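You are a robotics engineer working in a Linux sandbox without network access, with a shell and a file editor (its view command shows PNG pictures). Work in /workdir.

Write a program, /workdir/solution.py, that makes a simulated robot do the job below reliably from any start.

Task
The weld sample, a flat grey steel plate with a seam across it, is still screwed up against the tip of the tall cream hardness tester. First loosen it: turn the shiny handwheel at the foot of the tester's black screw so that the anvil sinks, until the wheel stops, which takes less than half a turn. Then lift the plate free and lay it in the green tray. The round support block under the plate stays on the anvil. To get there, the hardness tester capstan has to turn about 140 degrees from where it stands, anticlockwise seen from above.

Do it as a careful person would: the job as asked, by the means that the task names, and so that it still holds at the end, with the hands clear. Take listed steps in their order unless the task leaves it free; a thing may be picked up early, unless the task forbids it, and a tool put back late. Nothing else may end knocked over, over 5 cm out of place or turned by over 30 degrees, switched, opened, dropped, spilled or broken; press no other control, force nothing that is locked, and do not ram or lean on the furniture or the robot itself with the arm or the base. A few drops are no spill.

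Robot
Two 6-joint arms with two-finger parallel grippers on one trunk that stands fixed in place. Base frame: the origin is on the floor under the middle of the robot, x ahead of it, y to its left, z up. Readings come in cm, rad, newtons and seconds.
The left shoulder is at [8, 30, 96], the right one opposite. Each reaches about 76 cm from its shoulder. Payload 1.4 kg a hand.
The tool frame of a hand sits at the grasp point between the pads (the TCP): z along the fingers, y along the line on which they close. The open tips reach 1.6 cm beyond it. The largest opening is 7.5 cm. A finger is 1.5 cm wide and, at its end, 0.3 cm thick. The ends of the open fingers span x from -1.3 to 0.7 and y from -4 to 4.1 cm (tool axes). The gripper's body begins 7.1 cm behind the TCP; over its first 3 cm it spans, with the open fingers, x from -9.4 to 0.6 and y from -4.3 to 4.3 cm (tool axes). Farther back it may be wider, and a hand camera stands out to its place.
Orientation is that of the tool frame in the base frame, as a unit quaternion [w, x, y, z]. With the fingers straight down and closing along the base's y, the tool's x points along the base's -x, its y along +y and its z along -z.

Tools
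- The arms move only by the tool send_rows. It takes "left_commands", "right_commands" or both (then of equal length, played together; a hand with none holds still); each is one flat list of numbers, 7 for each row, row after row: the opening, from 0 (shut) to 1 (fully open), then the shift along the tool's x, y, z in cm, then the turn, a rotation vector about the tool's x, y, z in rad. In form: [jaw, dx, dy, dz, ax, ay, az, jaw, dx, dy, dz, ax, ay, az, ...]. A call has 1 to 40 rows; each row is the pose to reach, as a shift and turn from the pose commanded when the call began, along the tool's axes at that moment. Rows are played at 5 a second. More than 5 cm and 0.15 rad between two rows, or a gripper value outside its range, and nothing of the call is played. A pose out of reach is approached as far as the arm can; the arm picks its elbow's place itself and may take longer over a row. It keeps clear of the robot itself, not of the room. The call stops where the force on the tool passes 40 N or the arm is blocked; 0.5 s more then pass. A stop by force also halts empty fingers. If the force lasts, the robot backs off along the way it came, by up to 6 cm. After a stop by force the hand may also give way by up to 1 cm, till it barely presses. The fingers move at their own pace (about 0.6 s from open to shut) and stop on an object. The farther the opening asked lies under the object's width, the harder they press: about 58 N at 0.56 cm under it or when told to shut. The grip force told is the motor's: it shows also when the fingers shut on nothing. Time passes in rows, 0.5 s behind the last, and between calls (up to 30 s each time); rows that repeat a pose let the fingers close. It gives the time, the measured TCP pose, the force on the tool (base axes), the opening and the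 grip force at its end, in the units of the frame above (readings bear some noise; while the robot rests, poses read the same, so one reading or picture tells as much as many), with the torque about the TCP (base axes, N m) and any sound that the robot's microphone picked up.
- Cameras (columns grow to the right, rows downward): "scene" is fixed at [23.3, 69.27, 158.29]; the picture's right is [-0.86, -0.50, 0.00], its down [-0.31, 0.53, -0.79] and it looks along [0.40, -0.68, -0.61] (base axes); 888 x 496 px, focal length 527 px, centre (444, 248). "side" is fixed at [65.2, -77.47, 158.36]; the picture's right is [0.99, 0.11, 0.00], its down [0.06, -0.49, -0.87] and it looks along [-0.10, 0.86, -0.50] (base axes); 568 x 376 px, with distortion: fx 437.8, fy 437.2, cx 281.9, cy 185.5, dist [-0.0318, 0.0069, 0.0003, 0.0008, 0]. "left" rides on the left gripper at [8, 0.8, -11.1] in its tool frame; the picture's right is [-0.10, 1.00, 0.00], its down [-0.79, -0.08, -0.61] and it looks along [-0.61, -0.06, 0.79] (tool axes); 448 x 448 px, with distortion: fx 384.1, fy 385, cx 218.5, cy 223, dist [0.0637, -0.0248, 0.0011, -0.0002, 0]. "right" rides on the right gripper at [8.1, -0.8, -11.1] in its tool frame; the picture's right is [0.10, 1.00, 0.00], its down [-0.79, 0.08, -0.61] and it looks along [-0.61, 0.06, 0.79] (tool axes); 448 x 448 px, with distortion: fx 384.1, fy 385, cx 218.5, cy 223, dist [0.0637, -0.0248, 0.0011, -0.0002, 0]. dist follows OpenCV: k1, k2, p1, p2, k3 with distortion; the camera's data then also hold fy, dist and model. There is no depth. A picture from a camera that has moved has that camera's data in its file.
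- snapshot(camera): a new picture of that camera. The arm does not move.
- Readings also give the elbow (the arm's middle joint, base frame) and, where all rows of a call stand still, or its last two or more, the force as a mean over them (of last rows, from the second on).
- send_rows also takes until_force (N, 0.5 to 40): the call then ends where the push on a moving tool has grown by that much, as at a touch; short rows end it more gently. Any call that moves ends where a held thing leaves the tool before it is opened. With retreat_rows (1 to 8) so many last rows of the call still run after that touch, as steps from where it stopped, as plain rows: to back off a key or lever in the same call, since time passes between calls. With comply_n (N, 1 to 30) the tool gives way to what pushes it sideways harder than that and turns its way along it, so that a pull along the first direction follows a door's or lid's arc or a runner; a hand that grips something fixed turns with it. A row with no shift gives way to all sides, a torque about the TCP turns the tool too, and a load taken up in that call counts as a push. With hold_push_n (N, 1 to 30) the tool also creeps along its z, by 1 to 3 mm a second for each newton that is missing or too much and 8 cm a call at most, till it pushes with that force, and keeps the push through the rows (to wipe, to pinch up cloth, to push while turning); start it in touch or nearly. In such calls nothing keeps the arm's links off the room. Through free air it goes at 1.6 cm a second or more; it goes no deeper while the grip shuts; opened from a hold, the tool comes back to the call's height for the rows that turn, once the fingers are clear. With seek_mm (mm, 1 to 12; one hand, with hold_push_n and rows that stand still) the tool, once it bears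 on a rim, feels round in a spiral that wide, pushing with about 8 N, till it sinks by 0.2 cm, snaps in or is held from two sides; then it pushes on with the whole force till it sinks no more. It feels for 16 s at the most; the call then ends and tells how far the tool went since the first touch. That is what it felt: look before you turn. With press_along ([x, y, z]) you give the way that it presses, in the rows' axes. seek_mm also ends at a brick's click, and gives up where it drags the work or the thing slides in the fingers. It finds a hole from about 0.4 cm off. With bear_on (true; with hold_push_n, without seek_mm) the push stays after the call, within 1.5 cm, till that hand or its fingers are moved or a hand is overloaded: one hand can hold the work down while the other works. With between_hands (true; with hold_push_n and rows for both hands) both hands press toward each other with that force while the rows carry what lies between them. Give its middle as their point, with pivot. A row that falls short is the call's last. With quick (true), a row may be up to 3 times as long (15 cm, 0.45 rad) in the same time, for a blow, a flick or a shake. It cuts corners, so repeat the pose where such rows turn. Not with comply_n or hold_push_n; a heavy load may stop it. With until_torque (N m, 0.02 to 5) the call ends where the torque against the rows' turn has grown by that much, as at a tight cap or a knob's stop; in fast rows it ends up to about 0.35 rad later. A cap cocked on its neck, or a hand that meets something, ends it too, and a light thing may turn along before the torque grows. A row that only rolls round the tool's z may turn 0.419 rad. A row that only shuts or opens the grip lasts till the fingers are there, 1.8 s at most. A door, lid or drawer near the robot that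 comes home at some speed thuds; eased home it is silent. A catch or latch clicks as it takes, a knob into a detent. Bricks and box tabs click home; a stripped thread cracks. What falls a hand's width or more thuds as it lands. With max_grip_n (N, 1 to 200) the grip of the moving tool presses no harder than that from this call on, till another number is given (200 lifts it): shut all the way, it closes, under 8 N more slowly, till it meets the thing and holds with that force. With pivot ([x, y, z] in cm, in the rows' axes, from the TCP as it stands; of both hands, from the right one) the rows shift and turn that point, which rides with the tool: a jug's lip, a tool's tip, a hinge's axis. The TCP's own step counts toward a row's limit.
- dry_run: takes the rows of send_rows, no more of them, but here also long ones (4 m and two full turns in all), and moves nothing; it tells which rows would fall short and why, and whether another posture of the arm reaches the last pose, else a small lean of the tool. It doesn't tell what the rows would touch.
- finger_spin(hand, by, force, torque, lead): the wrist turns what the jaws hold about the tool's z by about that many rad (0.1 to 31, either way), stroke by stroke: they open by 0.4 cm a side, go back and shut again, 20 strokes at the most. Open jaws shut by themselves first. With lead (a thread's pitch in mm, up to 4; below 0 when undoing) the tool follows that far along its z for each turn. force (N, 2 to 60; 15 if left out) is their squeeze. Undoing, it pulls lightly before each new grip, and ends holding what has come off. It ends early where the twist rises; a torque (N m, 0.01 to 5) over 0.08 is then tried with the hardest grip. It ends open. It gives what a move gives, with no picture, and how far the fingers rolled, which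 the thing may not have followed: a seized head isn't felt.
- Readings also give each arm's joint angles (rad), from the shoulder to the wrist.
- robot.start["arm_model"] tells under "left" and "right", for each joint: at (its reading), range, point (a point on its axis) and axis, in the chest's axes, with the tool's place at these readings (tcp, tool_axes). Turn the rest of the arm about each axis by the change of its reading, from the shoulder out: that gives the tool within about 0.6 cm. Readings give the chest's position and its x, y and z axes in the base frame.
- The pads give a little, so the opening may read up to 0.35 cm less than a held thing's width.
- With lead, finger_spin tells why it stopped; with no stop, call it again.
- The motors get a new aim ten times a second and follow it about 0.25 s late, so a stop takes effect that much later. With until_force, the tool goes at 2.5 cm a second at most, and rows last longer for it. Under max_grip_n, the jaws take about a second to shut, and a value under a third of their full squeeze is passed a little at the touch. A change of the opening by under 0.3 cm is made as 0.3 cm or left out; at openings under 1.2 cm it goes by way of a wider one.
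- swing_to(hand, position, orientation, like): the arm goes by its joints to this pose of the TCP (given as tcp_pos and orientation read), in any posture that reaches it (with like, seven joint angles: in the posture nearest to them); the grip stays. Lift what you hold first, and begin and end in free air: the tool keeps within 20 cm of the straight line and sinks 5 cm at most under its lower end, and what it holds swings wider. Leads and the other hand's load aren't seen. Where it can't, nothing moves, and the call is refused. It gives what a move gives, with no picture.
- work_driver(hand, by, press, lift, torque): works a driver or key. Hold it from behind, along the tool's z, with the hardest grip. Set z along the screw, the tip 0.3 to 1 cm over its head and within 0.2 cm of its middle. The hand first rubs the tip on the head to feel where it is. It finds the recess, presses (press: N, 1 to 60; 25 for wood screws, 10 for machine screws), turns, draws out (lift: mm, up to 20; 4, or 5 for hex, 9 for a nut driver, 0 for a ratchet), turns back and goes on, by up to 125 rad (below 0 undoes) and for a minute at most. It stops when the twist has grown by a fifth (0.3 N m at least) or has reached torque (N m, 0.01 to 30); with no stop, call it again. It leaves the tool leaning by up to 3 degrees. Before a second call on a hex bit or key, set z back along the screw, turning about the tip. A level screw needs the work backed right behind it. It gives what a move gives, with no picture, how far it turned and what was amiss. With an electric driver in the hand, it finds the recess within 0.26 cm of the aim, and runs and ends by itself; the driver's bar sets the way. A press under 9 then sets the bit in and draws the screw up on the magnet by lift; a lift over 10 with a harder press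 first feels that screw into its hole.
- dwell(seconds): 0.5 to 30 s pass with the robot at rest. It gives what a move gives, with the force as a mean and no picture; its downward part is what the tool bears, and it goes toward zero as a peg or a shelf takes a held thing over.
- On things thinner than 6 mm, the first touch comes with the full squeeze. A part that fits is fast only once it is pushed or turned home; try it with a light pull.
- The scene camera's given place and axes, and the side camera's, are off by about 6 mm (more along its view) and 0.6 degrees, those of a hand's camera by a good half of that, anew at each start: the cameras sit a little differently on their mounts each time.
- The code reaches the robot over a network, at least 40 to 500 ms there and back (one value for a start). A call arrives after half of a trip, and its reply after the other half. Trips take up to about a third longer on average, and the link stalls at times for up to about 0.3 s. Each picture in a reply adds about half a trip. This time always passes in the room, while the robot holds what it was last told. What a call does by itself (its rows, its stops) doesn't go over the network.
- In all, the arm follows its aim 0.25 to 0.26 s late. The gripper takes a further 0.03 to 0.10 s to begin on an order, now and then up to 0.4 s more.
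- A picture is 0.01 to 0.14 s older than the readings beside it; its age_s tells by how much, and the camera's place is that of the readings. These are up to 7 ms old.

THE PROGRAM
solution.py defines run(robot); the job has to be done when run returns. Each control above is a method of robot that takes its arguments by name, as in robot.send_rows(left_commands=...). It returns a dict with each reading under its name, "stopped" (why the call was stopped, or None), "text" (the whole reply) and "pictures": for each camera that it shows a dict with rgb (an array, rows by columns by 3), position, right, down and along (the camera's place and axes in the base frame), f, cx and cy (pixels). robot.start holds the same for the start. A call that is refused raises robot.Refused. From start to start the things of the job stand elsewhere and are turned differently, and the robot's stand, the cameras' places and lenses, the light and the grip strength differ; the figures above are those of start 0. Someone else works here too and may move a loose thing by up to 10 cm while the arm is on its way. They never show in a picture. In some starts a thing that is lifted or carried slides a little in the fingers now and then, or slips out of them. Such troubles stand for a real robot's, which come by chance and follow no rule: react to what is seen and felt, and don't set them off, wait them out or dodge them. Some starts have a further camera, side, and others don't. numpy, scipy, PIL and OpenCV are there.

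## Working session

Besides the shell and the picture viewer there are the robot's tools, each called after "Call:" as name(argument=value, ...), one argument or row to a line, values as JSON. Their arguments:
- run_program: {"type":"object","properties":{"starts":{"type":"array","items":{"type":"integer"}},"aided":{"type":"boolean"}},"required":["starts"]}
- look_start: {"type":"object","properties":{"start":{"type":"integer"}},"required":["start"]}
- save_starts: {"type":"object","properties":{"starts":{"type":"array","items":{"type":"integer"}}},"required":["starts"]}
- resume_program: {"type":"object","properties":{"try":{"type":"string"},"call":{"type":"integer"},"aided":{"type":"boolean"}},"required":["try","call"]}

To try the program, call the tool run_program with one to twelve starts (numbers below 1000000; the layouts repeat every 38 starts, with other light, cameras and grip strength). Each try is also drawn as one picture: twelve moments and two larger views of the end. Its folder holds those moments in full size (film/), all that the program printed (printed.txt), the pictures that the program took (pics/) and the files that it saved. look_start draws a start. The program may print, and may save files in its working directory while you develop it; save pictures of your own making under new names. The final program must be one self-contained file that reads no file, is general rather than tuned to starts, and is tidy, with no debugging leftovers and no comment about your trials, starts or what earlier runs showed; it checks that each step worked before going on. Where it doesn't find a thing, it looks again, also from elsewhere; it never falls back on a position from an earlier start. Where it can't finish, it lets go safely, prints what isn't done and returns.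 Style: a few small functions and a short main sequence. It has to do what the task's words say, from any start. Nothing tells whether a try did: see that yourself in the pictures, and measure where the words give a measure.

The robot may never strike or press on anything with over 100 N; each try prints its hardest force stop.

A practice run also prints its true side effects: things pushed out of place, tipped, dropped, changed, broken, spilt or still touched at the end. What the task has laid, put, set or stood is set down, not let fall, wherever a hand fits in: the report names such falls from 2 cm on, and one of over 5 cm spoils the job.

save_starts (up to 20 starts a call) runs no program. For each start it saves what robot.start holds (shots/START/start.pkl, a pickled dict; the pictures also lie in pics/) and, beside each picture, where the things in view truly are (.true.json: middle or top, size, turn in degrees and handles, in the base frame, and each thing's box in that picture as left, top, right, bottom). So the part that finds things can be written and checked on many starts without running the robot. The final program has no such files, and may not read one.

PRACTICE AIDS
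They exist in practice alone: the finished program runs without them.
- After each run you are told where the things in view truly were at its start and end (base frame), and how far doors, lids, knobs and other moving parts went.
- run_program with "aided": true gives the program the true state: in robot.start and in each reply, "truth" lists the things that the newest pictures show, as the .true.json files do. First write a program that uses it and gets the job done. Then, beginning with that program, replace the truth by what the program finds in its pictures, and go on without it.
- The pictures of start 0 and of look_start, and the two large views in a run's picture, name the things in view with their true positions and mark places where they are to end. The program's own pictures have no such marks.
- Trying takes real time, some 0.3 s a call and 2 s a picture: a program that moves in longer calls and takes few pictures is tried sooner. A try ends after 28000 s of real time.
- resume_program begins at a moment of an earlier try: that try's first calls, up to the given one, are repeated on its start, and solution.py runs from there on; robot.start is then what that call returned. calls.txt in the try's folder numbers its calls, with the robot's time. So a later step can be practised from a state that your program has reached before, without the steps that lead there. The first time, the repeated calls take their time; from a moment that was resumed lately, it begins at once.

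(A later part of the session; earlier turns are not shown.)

View /workdir/v/a.png

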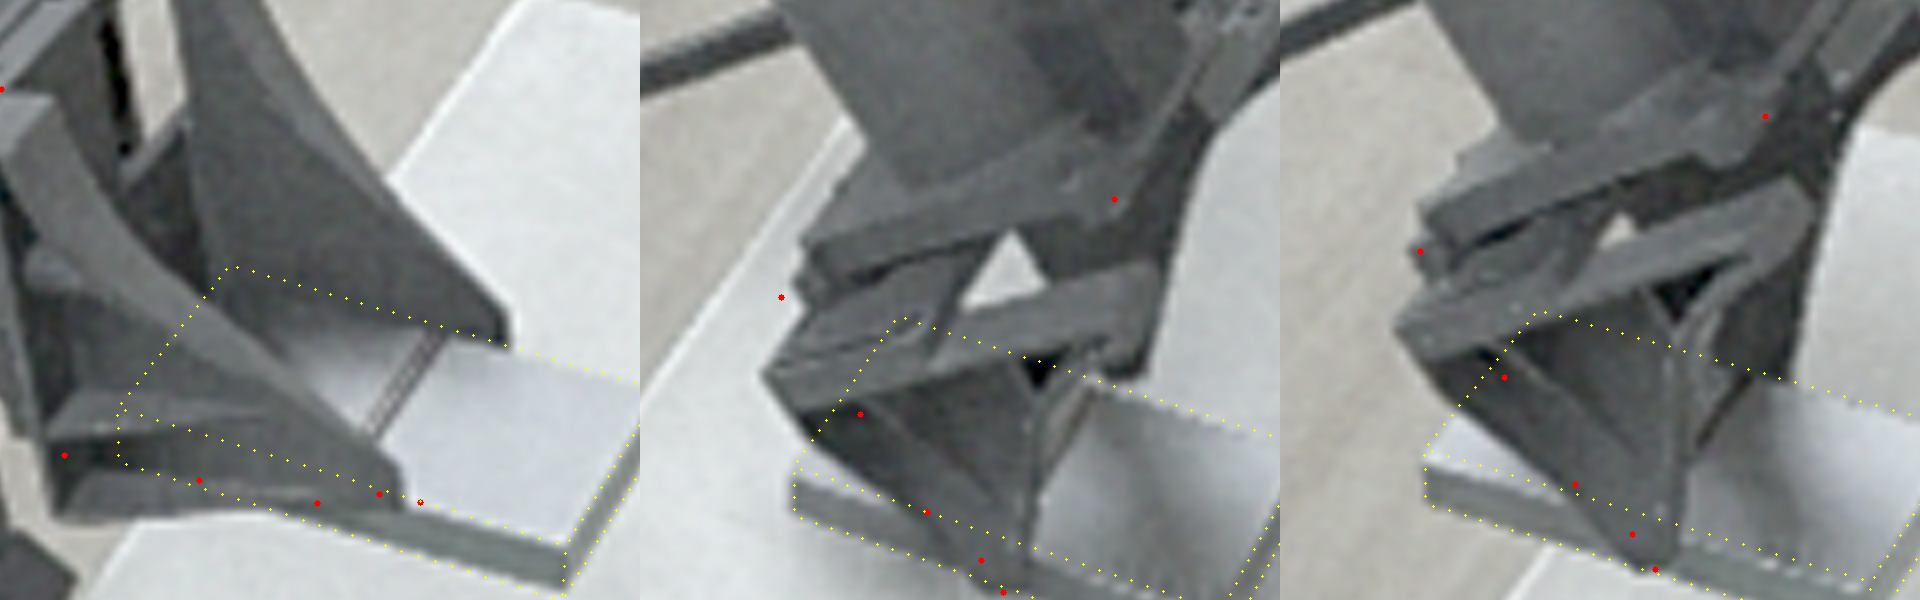

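```bash
cd /workdir && ls && cat a_geom.py b_vision.py c_arm.py
```

```text
a_geom.py
b_vision.py
build.sh
c_arm.py
cam.py
dbg.py
e1.py
e2.py
e3.py
e4.py
e5.py
e6.py
e7.py
fit1.pkl
fit2.pkl
kin.py
lib.py
lib2.py
mk.sh
model.txt
mont.py
off.py
pics
runs
shots
show.sh
solution.py
start0
summ.py
t1.py
t2.py
t3.py
t4.py
t5.py
t6.py
t7.py
t8.py
v
vis.py
x1.py
"""Loosen the hardness tester's handwheel, take out the weld sample and lay it in the green tray.

The left hand turns the wheel by its peg and draws the plate out with level fingers, which alone reach that far.
Level fingers do not fit into the tray, so the plate is set down on the bench and taken again from above.
The joints are soft and have play: before each touch the hand's camera measures where the hand truly is.
Lengths are in cm, poses are 4x4 matrices in the base frame; yaw, pitch, roll and peg angles are in degrees.
"""
from itertools import product

import cv2
import numpy as np
from numpy.linalg import inv, norm
from scipy.spatial.transform import Rotation

BENCH = 86.0            # height of the bench top
TURN = 140              # turn of the wheel down to its stop
SINK = 0.39             # the anvil sinks by this much over that turn
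PEG_RADIUS = 5.5        # distance of the wheel's peg from the screw's axis
PLATE_WEIGHT = 8.1      # N
PLATE_WIDTH = 6.0
FULL_OPENING = 7.5


class Unfinished(Exception):
    """A step did not work and cannot be made up for."""


# ---------------------------------------------------------------- poses

def rotation(vector):
    return cv2.Rodrigues(np.asarray(vector, float))[0]


def rotvec(R):
    return Rotation.from_matrix(R).as_rotvec()


def pose(p=(0, 0, 0), R=np.eye(3)):
    T = np.eye(4)
    T[:3, :3], T[:3, 3] = R, p
    return T


def shift(x=0, y=0, z=0):
    return pose((x, y, z))


def flat(x, y, z, yaw=0):
    return pose((x, y, z), rotation([0, 0, np.radians(yaw)]))


def tool(p, yaw, pitch, roll=0):
    """Hand at p whose fingers point along yaw, pitch below the horizon."""
    return pose(p, Rotation.from_euler('ZYZ', [yaw, pitch + 90, roll], degrees=True).as_matrix())


def heading(vector):
    return np.degrees(np.arctan2(vector[1], vector[0]))


def at(T, points):
    return np.asarray(points, float) @ T[:3, :3].T + T[:3, 3]


def gap(A, B):
    """Shift and rotation vector that lead from A to B."""
    return np.r_[B[:3, 3] - A[:3, 3], rotvec(B[:3, :3] @ A[:3, :3].T)]


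def moved(T, step):
    return pose(T[:3, 3] + step[:3], rotation(step[3:]) @ T[:3, :3])


def turned_about(point, R):
    return pose(point - R @ point, R)


def line(A, B, step=2.5, turn=0.1):
    g = gap(A, B)
    n = int(max(norm(g[:3]) / step, norm(g[3:]) / turn)) + 1
    return [moved(A, g * k / n) for k in range(1, n + 1)]


# ---------------------------------------------------------------- shapes of the things

def segment(a, b):
    """Points along a straight edge, each with the edge's direction."""
    a, b = np.array(a, float), np.array(b, float)
    n = max(2, int(norm(b - a) / 0.4))
    return np.c_[a + np.outer((np.arange(n) + 0.5) / n, b - a), np.tile((b - a) / norm(b - a), (n, 1))]


class Box:
    def __init__(self, low, high):
        self.low, self.high = np.array(low, float), np.array(high, float)
        self.corners = np.array(list(product(*zip(low, high))), float)
        self.all_edges = np.vstack([segment(a, b) for a, b in product(self.corners, self.corners)
                                    if (a < b).sum() == 1 and (a <= b).all()])

    def edges(self, eye):
        return self.all_edges

    def hides(self, points, eye):
        rays = points - eye + 1e-9
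        a, b = (self.low + 0.03 - eye) / rays, (self.high - 0.03 - eye) / rays
        return np.maximum(np.minimum(a, b).max(1), 0) < np.minimum(np.maximum(a, b).min(1), 1)


class Cylinder:
    def __init__(self, radius, bottom, top, axis=(0, 0), rims=True):
        self.radius, self.bottom, self.top, self.axis, self.rims = radius, bottom, top, np.array(axis, float), rims

    def edges(self, eye):
        to_eye = eye[:2] - self.axis
        a = np.radians(heading(to_eye)) + np.arccos(min(1, self.radius / norm(to_eye))) * np.array([-1, 1])
        found = [segment([*p, self.bottom], [*p, self.top]) for p in self.axis + self.radius * np.c_[np.cos(a), np.sin(a)]]
        a = np.linspace(0, 2 * np.pi, int(14 * self.radius), endpoint=False)
        ring = self.axis + self.radius * np.c_[np.cos(a), np.sin(a)]
        found += [np.c_[ring, z + 0 * a, -np.sin(a), np.cos(a), 0 * a] for z in (self.bottom, self.top) if self.rims]
        return np.vstack(found)

    def hides(self, points, eye):
        rays, e = points - eye + 1e-9, eye[:2] - self.axis
        A, B = (rays[:, :2] ** 2).sum(1), rays[:, :2] @ e
        root = np.sqrt(np.maximum(B * B - A * (e @ e - (self.radius - 0.03) ** 2), 0))
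        a, b = (self.bottom + 0.03 - eye[2]) / rays[:, 2], (self.top - 0.03 - eye[2]) / rays[:, 2]
        enter, leave = np.maximum((-B - root) / A, np.minimum(a, b)), np.minimum((-B + root) / A, np.maximum(a, b))
        return np.maximum(enter, 0) < np.minimum(leave, 1)


class Shape:
    """Parts whose edges are looked for, and covers that only hide them."""

    def __init__(self, parts, middle, covers=()):
        self.parts, self.middle, self.covers = parts, middle, list(covers)

    def outline(self, view, T):
        """Visible edge points of the shape at T: in its own frame, in the picture, and the edges' normals there."""
        eye = at(inv(T), view.T[:3, 3])
        edges = np.vstack([part.edges(eye) for part in self.parts])
        for part in self.parts + self.covers:
            edges = edges[~part.hides(edges[:, :3], eye)]
        pixels = view.project(at(T, edges[:, :3]))
        along = view.project(at(T, edges[:, :3] + 0.01 * edges[:, 3:])) - pixels
        return edges[:, :3], pixels, along[:, ::-1] * [-1, 1] / (norm(along, axis=1, keepdims=True) + 1e-9)


def peg_at(angle, z=0):
    return at(flat(0, 0, z, angle), [PEG_RADIUS, 0, 0])


def peg_shape(angle):
    return Cylinder(0.65, 100.8, 105.05, peg_at(angle)[:2])


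def tester_shape(sink=0.0, angle=None):
    """Wheel, screw, anvil, block, plate and tip, about the screw's axis; heights count from the floor."""
    parts = [Cylinder(7.5, 99, 100.8), Cylinder(1.65, 101.8, 113.4 - sink, rims=False),
             Cylinder(4, 113.4 - sink, 115.4 - sink), Cylinder(3.2, 115.4 - sink, 118.4 - sink),
             Box((-7.7, -3, 118.4 - sink), (3.3, 3, 120 - sink)),
             Cylinder(0.53, 120.8, 123.5, rims=False), Cylinder(2, 123.5, 127.1)]
    housing = [Box((-10.2, -10.5, BENCH), (30, 10.5, 98.4)), Box((-6, -8, 127.2), (30, 8, 160))]
    return Shape(parts + ([] if angle is None else [peg_shape(angle)]), (0, 0, 112), housing)


PLATE = Shape([Box((-5.5, -3, 0), (5.5, 3, 1.6))], (0, 0, 0.8))


# ---------------------------------------------------------------- pictures

class View:
    """A picture with its camera's pose T; `free` marks the pixels that count."""

    def __init__(self, picture):
        self.rgb = np.ascontiguousarray(picture['rgb'])
        self.height, self.width = self.rgb.shape[:2]
        self.T = camera_pose(picture)
        self.focal = np.array([picture['f'], picture.get('fy', picture['f'])])
        self.centre = np.array([picture['cx'], picture['cy']]) - 0.5
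        self.k1, self.k2 = picture.get('dist', (0, 0))[:2]
        smooth = cv2.GaussianBlur(np.sqrt(self.rgb.astype(np.float32)), (0, 0), 0.9)
        self.slopes = cv2.Sobel(smooth, -1, 1, 0) / 8, cv2.Sobel(smooth, -1, 0, 1) / 8
        self.free = np.ones((self.height, self.width), np.uint8)

    def project(self, points):
        local = (points - self.T[:3, 3]) @ self.T[:3, :3]
        n = local[..., :2] / np.maximum(local[..., 2:], 1e-3)
        r2 = np.minimum((n * n).sum(-1, keepdims=True), 2)
        return n * (1 + self.k1 * r2 + self.k2 * r2 * r2) * self.focal + self.centre

    def ray(self, pixel):
        return self.T[:3, :3] @ np.r_[(pixel - self.centre) / self.focal, 1]

    def silhouette(self, points):
        mask = np.zeros_like(self.free)
        cv2.fillConvexPoly(mask, cv2.convexHull(np.clip(self.project(points), -3000, 3000).round().astype(np.int32)), 1)
        return mask

    def blank(self, points, margin=8):
        self.free[cv2.dilate(self.silhouette(points), np.ones((2 * margin + 1,) * 2, np.uint8)) > 0] = 0

    def sees(self, pixels):
        u, v = np.moveaxis(np.clip(pixels, 0, [self.width - 1, self.height - 1]).round().astype(int), -1, 0)
        return (u > 1) & (v > 1) & (u < self.width - 2) & (v < self.height - 2) & (self.free[v, u] > 0)

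    def across(self, pixels, normals, offsets):
        """Strength of the edges that run the right way, at offsets along each pixel's normal."""
        spots = (pixels[:, None] + offsets[:, None] * normals[:, None]).astype(np.float32)
        gx, gy = (cv2.remap(slope, spots, None, cv2.INTER_LINEAR) for slope in self.slopes)
        nx, ny = normals[:, None, :1], normals[:, None, 1:]
        return np.maximum(norm(gx * nx + gy * ny, axis=-1) - norm(gy * nx - gx * ny, axis=-1), 0) * self.sees(spots)

    def edge_maps(self, reach):
        """For twelve directions, how much more of an edge each pixel is than its surroundings; padded for slide()."""
        gx, gy = self.slopes
        maps = []
        for a in np.arange(12) * np.pi / 12:
            c, s = np.cos(a), np.sin(a)
            edge = norm(c * gx + s * gy, axis=-1) - 2 * norm(c * gy - s * gx, axis=-1)
            edge = np.clip(edge / 0.35, 0, 1).astype(np.float32) * self.free
            edge = cv2.GaussianBlur(cv2.dilate(edge, np.ones((3, 3), np.uint8)), (0, 0), 1.5)
            maps.append(np.pad(edge - cv2.blur(edge, (25, 25)), 2 * reach))
        return maps


def camera_pose(picture):
    axes = np.c_[picture['right'], picture['down'], picture['along']]
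    return pose(picture['position'], Rotation.from_matrix(axes).as_matrix())


def slide(maps, pixels, normals, reach):
    """Best score of an outline moved by up to `reach` pixels each way, and that move."""
    size = 2 * reach + 1
    scores = np.zeros((size, size), np.float32)
    directions = np.round(np.arctan2(normals[:, 1], normals[:, 0]) / np.pi * 12).astype(int) % 12
    for (u, v), k in zip(pixels.round().astype(int) + reach, directions):
        if 0 <= u <= maps[k].shape[1] - size and 0 <= v <= maps[k].shape[0] - size:
            scores += maps[k][v:v + size, u:u + size]
    return scores.max(), np.array(np.unravel_index(scores.argmax(), scores.shape))[::-1] - reach


def refine(view, shape, T, prior, spread):
    """Pull the shape's outline onto the picture's edges. Returns the pose, the points that match, and their share."""
    stiffness = np.diag(1 / np.square(spread))
    for reach in (10, 8, 6, 4, 3, 3, 2, 2):
        points, pixels, normals = shape.outline(view, T)
        seen = view.sees(pixels)
        points, pixels, normals = points[seen], pixels[seen], normals[seen]
        if len(points) < 15:
            return T, 0, 0
        offsets = np.arange(-reach, reach + 0.1, 0.5)
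        edge = view.across(pixels, normals, offsets)
        before, here, after = edge[:, :-2], edge[:, 1:-1], edge[:, 2:]
        peaks = here * ((here >= after) & (here > before))
        best = np.arange(len(points)), (np.minimum(peaks, 0.6) * np.exp(-(offsets[1:-1] / reach) ** 2)).argmax(1)
        trust = np.clip(peaks[best] / 0.25, 0, 1) ** 2
        bend = np.minimum(before - 2 * here + after, -1e-6)
        miss = offsets[1:-1][best[1]] + np.clip(0.25 * (before - after) / bend, -0.5, 0.5)[best]
        middle = shift(*shape.middle)

        def nudged(step):
            return moved(T @ middle, step) @ inv(middle)

        J = np.stack([((view.project(at(nudged(d), points)) - pixels) * normals).sum(1) / 1e-4 for d in np.eye(6) * 1e-4], 1)
        step = np.zeros(6)
        for _ in range(4):
            w = 0.3 * trust / (1 + ((miss - J @ step) / (0.25 * reach)) ** 2) ** 2
            step = np.linalg.solve(J.T @ (J * w[:, None]) + stiffness, J.T @ (w * miss) + stiffness @ gap(T @ middle, prior @ middle))
        T = nudged(step)
    matched = (trust * (np.abs(miss - J @ step) < 1)).sum()
    return T, matched, matched / len(points)


def fit(view, shape, guesses, reach=80):
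    """Pose of a shape in a hand camera's picture, which may be some cm and degrees off. Returns it and the matched share."""
    maps, eye, trials = view.edge_maps(reach), view.T[:3, 3], []
    for guess, spin, scale in product(guesses, (-0.1, -0.05, 0, 0.05, 0.1), (0.9, 0.95, 1, 1.05, 1.1)):
        sight = at(guess, shape.middle) - eye
        T = pose(sight * (scale - 1)) @ turned_about(eye, rotation(spin * sight / norm(sight))) @ guess
        _, pixels, normals = shape.outline(view, T)
        score, move = slide(maps, pixels, normals, reach)
        if score > 0 and view.sees(pixels + move).any():
            spot = pixels[view.sees(pixels + move)].mean(0)
            a, b = view.ray(spot), view.ray(spot + move)
            trials.append((score, turned_about(eye, rotation(np.cross(a, b) / norm(a) / norm(b))) @ T, guess))
    trials = [(guesses[0], guesses[0])] + [trial[1:] for trial in sorted(trials, key=lambda trial: -trial[0])[:4]]
    T, _, share = max((refine(view, shape, T, guess, [3, 3, 3, 0.06, 0.06, 0.08]) for T, guess in trials), key=lambda r: r[1])
    return T, share


# ---------------------------------------------------------------- arms

class Arm:
    """One arm. `read` is the tool's pose as the motors tell it, `T` as it truly is, `aim` as last commanded."""

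    JOINTS = [0, 1, 3, 4, 5, 6]
    STIFFNESS = np.array([80, 80, 80, 10, 10, 10])                      # N m / rad
    FRICTION = np.array([0.007, 0.012, 0.012, 0.008, 0.008, 0.008])     # rad by which a joint trails
    WRIST = shift(-4.4, 0, -24)                                         # most of the play lies here

    def __init__(self, robot, side):
        self.robot, self.side, start = robot, side, robot.start
        model = start['arm_model'][side]
        self.zero, self.limits, self.points, axes = (np.array(model[k])[self.JOINTS] for k in ('at', 'range', 'point', 'axis'))
        self.axes = axes / norm(axes, axis=1, keepdims=True)
        self.chest = pose(start['chest position'], np.array(start['chest axes']).T)
        self.tcp = pose(model['tcp'], Rotation.from_matrix(np.array(model['tool_axes']).T).as_matrix())
        self.take(start)
        self.aim = self.home = self.read
        self.mount = inv(self.read) @ camera_pose(start['pictures'][side])
        self.opening, self.error = FULL_OPENING, np.zeros(6)

    def take(self, reply):
        orientation = Rotation.from_quat(np.roll(reply[self.side + '_orientation'], -1))
        self.read = pose(reply[self.side + '_tcp_pos'], orientation.as_matrix())
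        self.width = reply[self.side + '_width']
        self.joints = np.array(reply[self.side + '_joint angles'])[self.JOINTS]

    @property
    def T(self):
        return moved(self.read @ self.WRIST, self.error) @ inv(self.WRIST)

    def forward(self, joints):
        """Tool pose and Jacobian."""
        T, axes, points = self.chest, [], []
        for axis, point, turn in zip(self.axes, self.points, joints - self.zero):
            axes.append(T[:3, :3] @ axis)
            points.append(at(T, point))
            T = T @ turned_about(point, rotation(axis * turn))
        T = T @ self.tcp
        return T, np.c_[np.cross(axes, T[:3, 3] - points), axes].T

    def inverse(self, T, joints):
        """Joint angles for a pose as read, and how far they miss it."""
        weights = np.array([1, 1, 1, 20, 20, 20])
        for _ in range(30):
            reached, J = self.forward(joints)
            miss, J = gap(reached, T) * weights, J * weights[:, None]
            if norm(miss) < 0.02:
                break
            step = np.linalg.solve(J.T @ J + np.eye(6), J.T @ miss)
            joints = np.clip(joints + step * min(1, 0.5 / np.abs(step).max()), *self.limits.T)
        return joints, norm(miss)

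    def as_read(self, T):
        return moved(T @ self.WRIST, -self.error) @ inv(self.WRIST)

    def slack(self, T):
        """Bend left in the elbow at this pose (rad); below about 0.45 the arm is too near its full stretch."""
        joints, miss = self.inverse(self.as_read(T), self.zero)
        return joints[2] - 0.24 if miss < 0.1 else -miss

    def azimuth(self, point):
        return heading(point - at(self.chest, self.points[0]))

    def follow(self, poses, load=0.0, trim=0.0, **options):
        """Go through true poses, leading the joints by their friction and by their sag under a load (N).

        Returns why the move was stopped, or None.
        """
        joints, lead, aims = self.inverse(self.read, self.joints)[0], 0, [self.aim]
        for T, weight in zip(poses, np.broadcast_to(load, len(poses))):
            last, joints = joints, self.inverse(self.as_read(T), joints)[0]
            lead = np.clip(lead + 2 * (joints - last), -self.FRICTION, self.FRICTION)
            reached, J = self.forward(joints)
            sag = J[2] * weight / 100 / self.STIFFNESS
            aims += line(aims[-1], moved(self.as_read(T), gap(reached, self.forward(joints + lead + sag + trim)[0])), 4.8, 0.145)
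        for first in range(1, len(aims), 40):
            batch = aims[first:first + 40]
            rows = [[self.opening / FULL_OPENING, *gap(np.eye(4), inv(self.aim) @ aim)] for aim in batch]
            reply = self.robot.send_rows(**{self.side + '_commands': np.ravel(rows).tolist()}, **options)
            self.take(reply)
            self.aim = self.read if reply['stopped'] else batch[-1]
            if reply['stopped']:
                return reply['stopped']

    def go(self, *targets, step=2.5, **options):
        corners = [self.T, *targets]
        return self.follow([T for A, B in zip(corners, targets) for T in line(A, B, step)], **options)

    def settle(self, T, step=2.5, load=0.0, tolerance=0.25):
        """Go to T and take out what the joints' friction leaves."""
        self.go(T, step=step, load=load)
        trim = 0
        for _ in range(3):
            if norm(gap(self.T, T)[:3]) < tolerance:
                break
            trim = trim + 0.7 * (self.inverse(self.as_read(T), self.joints)[0] - self.inverse(self.read, self.joints)[0])
            self.follow([T], load, trim)

    def grip(self, opening):
        self.opening = opening
        self.take(self.robot.send_rows(**{self.side + '_commands': [opening / FULL_OPENING] + [0.0] * 6}))

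    def view(self):
        """Picture of the hand's camera with the fingers left out."""
        view = View(self.robot.snapshot(camera=self.side)['pictures'][self.side])
        self.read = view.T @ inv(self.mount)
        view.T = self.T @ self.mount
        finger = np.array([(0.5, 0, 1.7), (0.5, 0.4, 1.7), (-0.9, 0, 1.7), (0.7, 2.2, -4), (0.7, 2.5, -6.5), (0.7, 0, -6.5),
                           (-9.4, 0, -6.5)]) + [0, self.width / 2, 0]
        for part in finger, finger * [1, -1, 1], Box((-9, -4.5, -8), (0.7, 4.5, -5.8)).corners:
            view.blank(at(self.T, part))
        return view

    def correct(self, seen, true):
        """A thing that lies at `true` was seen at `seen`: put the difference down to the arm."""
        self.error = gap(self.read @ self.WRIST, true @ inv(seen) @ self.T @ self.WRIST)
```

```bash
cd /workdir && cat dbg.py x1.py off.py show.sh build.sh mont.py
```

```text
import pickle
np.set_printoptions(precision=1,suppress=True,linewidth=200)
LOG=[]
def ypr(R):
    e=Rotation.from_matrix(R[:3,:3]).as_euler('ZYZ',degrees=True);e[1]-=90;return e.round()
def draw(view,shape,T,k=1):
    im=view.rgb[...,::-1].copy();im[view.free==0]=im[view.free==0]//2+[40,0,0]
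    im=cv2.resize(im,None,fx=k,fy=k,interpolation=cv2.INTER_CUBIC)
    P,uv,n=shape.outline(view,T)
    for q in uv[view.sees(uv)]: cv2.circle(im,tuple(np.round(q*k+(k-1)/2).astype(int)),1,(0,0,255),-1)
    return im
def truth(r,name):
    for t in r.get('truth',[]):
        if t['name']==name: return t
def tell(r):
    o=[]
    for t in r.get('truth',[]):
        if t['name']=='weld sample': o+=['plate',t['centre'],t['yaw'],t['tilt']]
        if t['name']=='hardness tester capstan': o+=['peg',round(270-t['now'],1)]
        if t['name']=='tested tray': o+=['tray',t['centre'][:2],t['yaw']]
    if o: print('    truth',*o)
class Spy:
    def __init__(s,robot): s.robot=robot;s.start=robot.start;s.Refused=robot.Refused;s.last=robot.start;s.n=0
    def send_rows(s,**k): s.n+=1;s.last=s.robot.send_rows(**k);s.rows=max(len(v) for n,v in k.items() if n.endswith('commands'))//7;return s.last
    def snapshot(s,**k): s.n+=1;s.shot=s.robot.snapshot(**k);return s.shot
def snap(robot,cam='scene'):
    r=robot.snapshot(camera=cam);tell(r);return r
_follow,_grip,_view,_fit,_correct=Arm.follow,Arm.grip,Arm.view,fit,Arm.correct
def d_follow(s,poses,*a,**k):
    st=_follow(s,poses,*a,**k);r=s.robot.last;g=gap(s.read,s.aim)
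    snd=[l[:60] for l in r['text'].split('\n') if not l.startswith(('left','right','chest','clock','truth','stop'))]
    print(f"#{s.robot.n} {s.side[0]}{s.robot.rows}",s.T[:3,3],ypr(s.T),'e',gap(poses[-1],s.T)[:3],'lag %.1f'%norm(g[:3]),'F',np.array(r[s.side+'_ft_force']).round(),'w',s.width,'sl %.2f'%(s.joints[2]-.24),(st or '').replace('stopped in row','STOP').replace(' hand)',')')[:72],*snd)
    return st
def d_grip(s,w):
    _grip(s,w);r=s.robot.last;print(f"#{s.robot.n} grip",w,s.width,r[s.side+'_gripper_force'],(r['stopped'] or '')[:80])
def d_view(s):
    v=_view(s);v.reply=s.robot.shot;v.n=s.robot.n;return v
def d_fit(view,shape,guesses,**k):
    T,f=_fit(view,shape,guesses,**k);m=shift(*shape.middle);g=gap(guesses[0]@m,T@m);n=getattr(view,'n',0)
    print(f'#{n} fit %.2f'%f,g[:3],np.degrees(g[3:]))
    cv2.imwrite(f'fit{n:03d}_{len(LOG)}.png',draw(view,shape,T))
    if hasattr(view,'reply'):
        LOG.append(dict(n=n,reply=view.reply,cam=view.T,free=np.packbits(view.free),guesses=guesses,T=T,share=f,parts=len(shape.parts)));pickle.dump(LOG,open('log.pkl','wb'))
    return T,f
Arm.follow,Arm.grip,Arm.view,fit=d_follow,d_grip,d_view,d_fit
def align(arm,shape,T):
    seen,f=fit(arm.view(),shape,[T]);arm.correct(seen,T)
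def level(T,z): return flat(*T[:2,3],z,heading(T[:3,0]))
def ease(A,B,n): return [moved(A,gap(A,B)*(.5-.5*np.cos(np.pi*k/n))) for k in range(1,n+1)]
def run(robot):
    robot=Spy(robot);L=Arm(robot,'left');Rr=Arm(robot,'right')
    piv=np.array(truth(robot.start,'hardness tester capstan')['pivot'])*[1,1,0];T0=pose(piv)
    az=L.azimuth(piv+[0,-3,0]);a0=129.6
    L.go(tool([40,28,106],0,70),tool(piv+(-24,3,112),az/2,35));align(L,tester_shape(0,a0),T0)
    S=lambda a:tool(piv+peg_at(a,103),az,8,-35)@shift(-.6,-3.75,0)
    side=lambda d:pose(at(flat(0,0,0,az),[0,d,0]))
    L.go(side(2)@S(a0)@shift(z=-6));align(L,tester_shape(0,a0),T0)
    L.settle(side(2)@S(a0),step=1.5,tolerance=.5)
    L.follow(line(L.T,side(.65)@S(a0),.5)+[side(.65)@S(a) for a in np.linspace(a0,225,20)[1:]]);snap(robot)
    L.go(side(1.5)@L.T,side(1.5)@L.T@shift(z=-6));r=snap(robot)
    a=270-truth(r,'hardness tester capstan')['now']
    P=lambda a:tool(piv+peg_at(a,103.4),az,8,-35)@shift(.3,0,-2.1)
    L.go(P(a)@shift(z=-4));align(L,tester_shape(.26,a),T0)
    L.grip(1.25);L.settle(P(a)@shift(z=-1.5));L.view()
    L.follow(line(L.T,P(a),.5)+[P(b) for b in np.linspace(a,255,8)[1:]]);snap(robot);L.view()
    L.follow([P(260)]+[shift(x)@P(270) for x in np.arange(-.4,2.1,.4)],until_force=25);snap(robot);L.view()
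    L.go(L.T@shift(z=-6),shift(-3,0,3)@L.T@shift(z=-6));L.grip(7.5);sh=tester_shape(.39,270);align(L,sh,T0);snap(robot)
    for x in np.arange(-3,-5.6,-.5):
        g=tool(piv+(x,0,118.9),0,-12)
        if L.slack(g)>.5: break
    L.go(tool(piv+(-19,0,114),az/2,5),tool(piv+(-15,0,118.9),0,-12));align(L,sh,T0)
    L.settle(tool(piv+(-10.5,0,118.9),0,-12));align(L,sh,T0)
    L.settle(tool(piv+(-10.5,0,118.9),0,-12),tolerance=.15)
    L.settle(g,step=1);snap(robot)
    L.grip(0);snap(robot)
    hold=inv(flat(piv[0]-2.2,piv[1],118.0))@g;edge=piv[0]-28.2
    spot=flat(edge+5.5,piv[1]-8,BENCH);g=L.T
    A=shift(-15,0,.3)@g;B=shift(3,0,7)@spot@hold;C=shift(z=-1)@spot@hold
    tip=lambda T,d:T@pose(R=rotation([0,np.radians(d),0]))
    P=[g]*2+ease(g,A,11)+ease(A,tip(B,5),14)+ease(tip(B,5),tip(C,10),8)+[tip(C,10)]*3
    L.follow(P,[3.5,7]+[8.5]*33+[6,4,2]);snap(robot);L.view()
    L.follow([L.T]*2);snap(robot)
    L.grip(7.5);snap(robot)
    L.go(shift(-2,0,5)@L.T,shift(-10,0,12)@L.T,shift(z=12)@L.home);r=snap(robot)
    t=truth(r,'weld sample');plate=flat(*t['centre'][:2],BENCH,(t['yaw']+90)%180-90)
    t=truth(r,'tested tray');tray=flat(*t['centre'][:2],BENCH+.4,(t['yaw']+90)%180-90)
    G=lambda P,th:P@tool((0,0,.9),0,th)@shift(.3,0,-.8)
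    opts=[(min(Rr.slack(G(plate,th)),Rr.slack(G(tray@flat(0,0,0,f),th))),th,f) for th in (75,70,65,60,55,50,45) for f in (0,180)];print(np.array(opts).T)
    s,th,f=next(o for o in opts if o[0]>.5);tray=tray@flat(0,0,0,f)
    Rr.go(shift(z=12)@Rr.T,G(plate,th)@shift(z=-10));align(Rr,PLATE,plate)
    Rr.settle(G(plate,th)@shift(z=-3.5));align(Rr,PLATE,plate)
    Rr.settle(G(plate,th)@shift(z=-3.5),tolerance=.15)
    Rr.go(shift(z=-.7)@G(plate,th),step=.6);snap(robot);Rr.view()
    Rr.grip(0);snap(robot)
    g=G(plate,th);P=ease(g,shift(-3,0,11)@g,10)
    Rr.follow([g]+P,[4]+[8.1]*10);snap(robot);Rr.view()
    H=G(tray,th)
    Rr.go(H@shift(z=-13),load=8.1);snap(robot);Rr.view()
    Rr.settle(shift(z=8)@H,load=8.1,tolerance=.5);snap(robot);Rr.view()
    P=line(Rr.T,shift(z=-.7)@H,.6)
    Rr.follow(P+P[-1:]*3,[8.1]*len(P)+[5,2,0]);snap(robot);Rr.view()
    Rr.grip(6.5);snap(robot)
    Rr.go(shift(z=9)@Rr.T,step=1);Rr.grip(7.5);Rr.go(H@shift(z=-14));Rr.view();snap(robot)
import os,json,glob
for f in ['a_geom.py','b_vision.py','c_arm.py','d_find.py','e_steps.py','dbg.py']:
    if os.path.exists(f): exec(open(f).read())
fit=_fit
from cam import load
from mont import mont
class Rb: pass
rb=Rb();rb.start=load(11)[0]
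L=Arm(rb,'left');Rr=Arm(rb,'right')
def picfile(f):
    d=json.load(open(f[:-4]+'.json'));d['rgb']=cv2.imread(f)[...,::-1];return d
#!/bin/bash
d=$(ls -d runs/* | tail -${1:-1} | head -1); sed -e 's/stopped in row/STOP/' -e 's/([a-z]* hand): //' -e 's/(the readings.*//' -e 's/plate \[7[27].0, [0-9]*.0, 11[89].[0-9]\] -\?180.0 0//' -e 's/  */ /g' $d/printed.txt | cut -c1-190
#!/bin/bash
cat a_geom.py b_vision.py c_arm.py $(ls d_find.py e_steps.py 2>/dev/null) "$@" > solution.py
import sys,glob,cv2,numpy as np
def mont(files,out,cols=4,h=448):
    ims=[]
    for f in files:
        im=cv2.imread(f) if isinstance(f,str) else f
        im=cv2.resize(im,(int(im.shape[1]*h/im.shape[0]),h),interpolation=cv2.INTER_AREA if h<im.shape[0] else cv2.INTER_CUBIC)
        if isinstance(f,str): cv2.putText(im,f.split('/')[-1][:-4],(4,16),0,.5,(0,255,255),1)
        ims.append(im)
    w=max(i.shape[1] for i in ims);ims=[np.pad(i,((0,0),(0,w-i.shape[1]),(0,0))) for i in ims]
    while len(ims)%cols: ims.append(ims[0]*0)
    cv2.imwrite(out,np.vstack([np.hstack(ims[i:i+cols]) for i in range(0,len(ims),cols)]))
if __name__=='__main__':
    mont(sys.argv[4:],sys.argv[1],int(sys.argv[2]),int(sys.argv[3]))
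```

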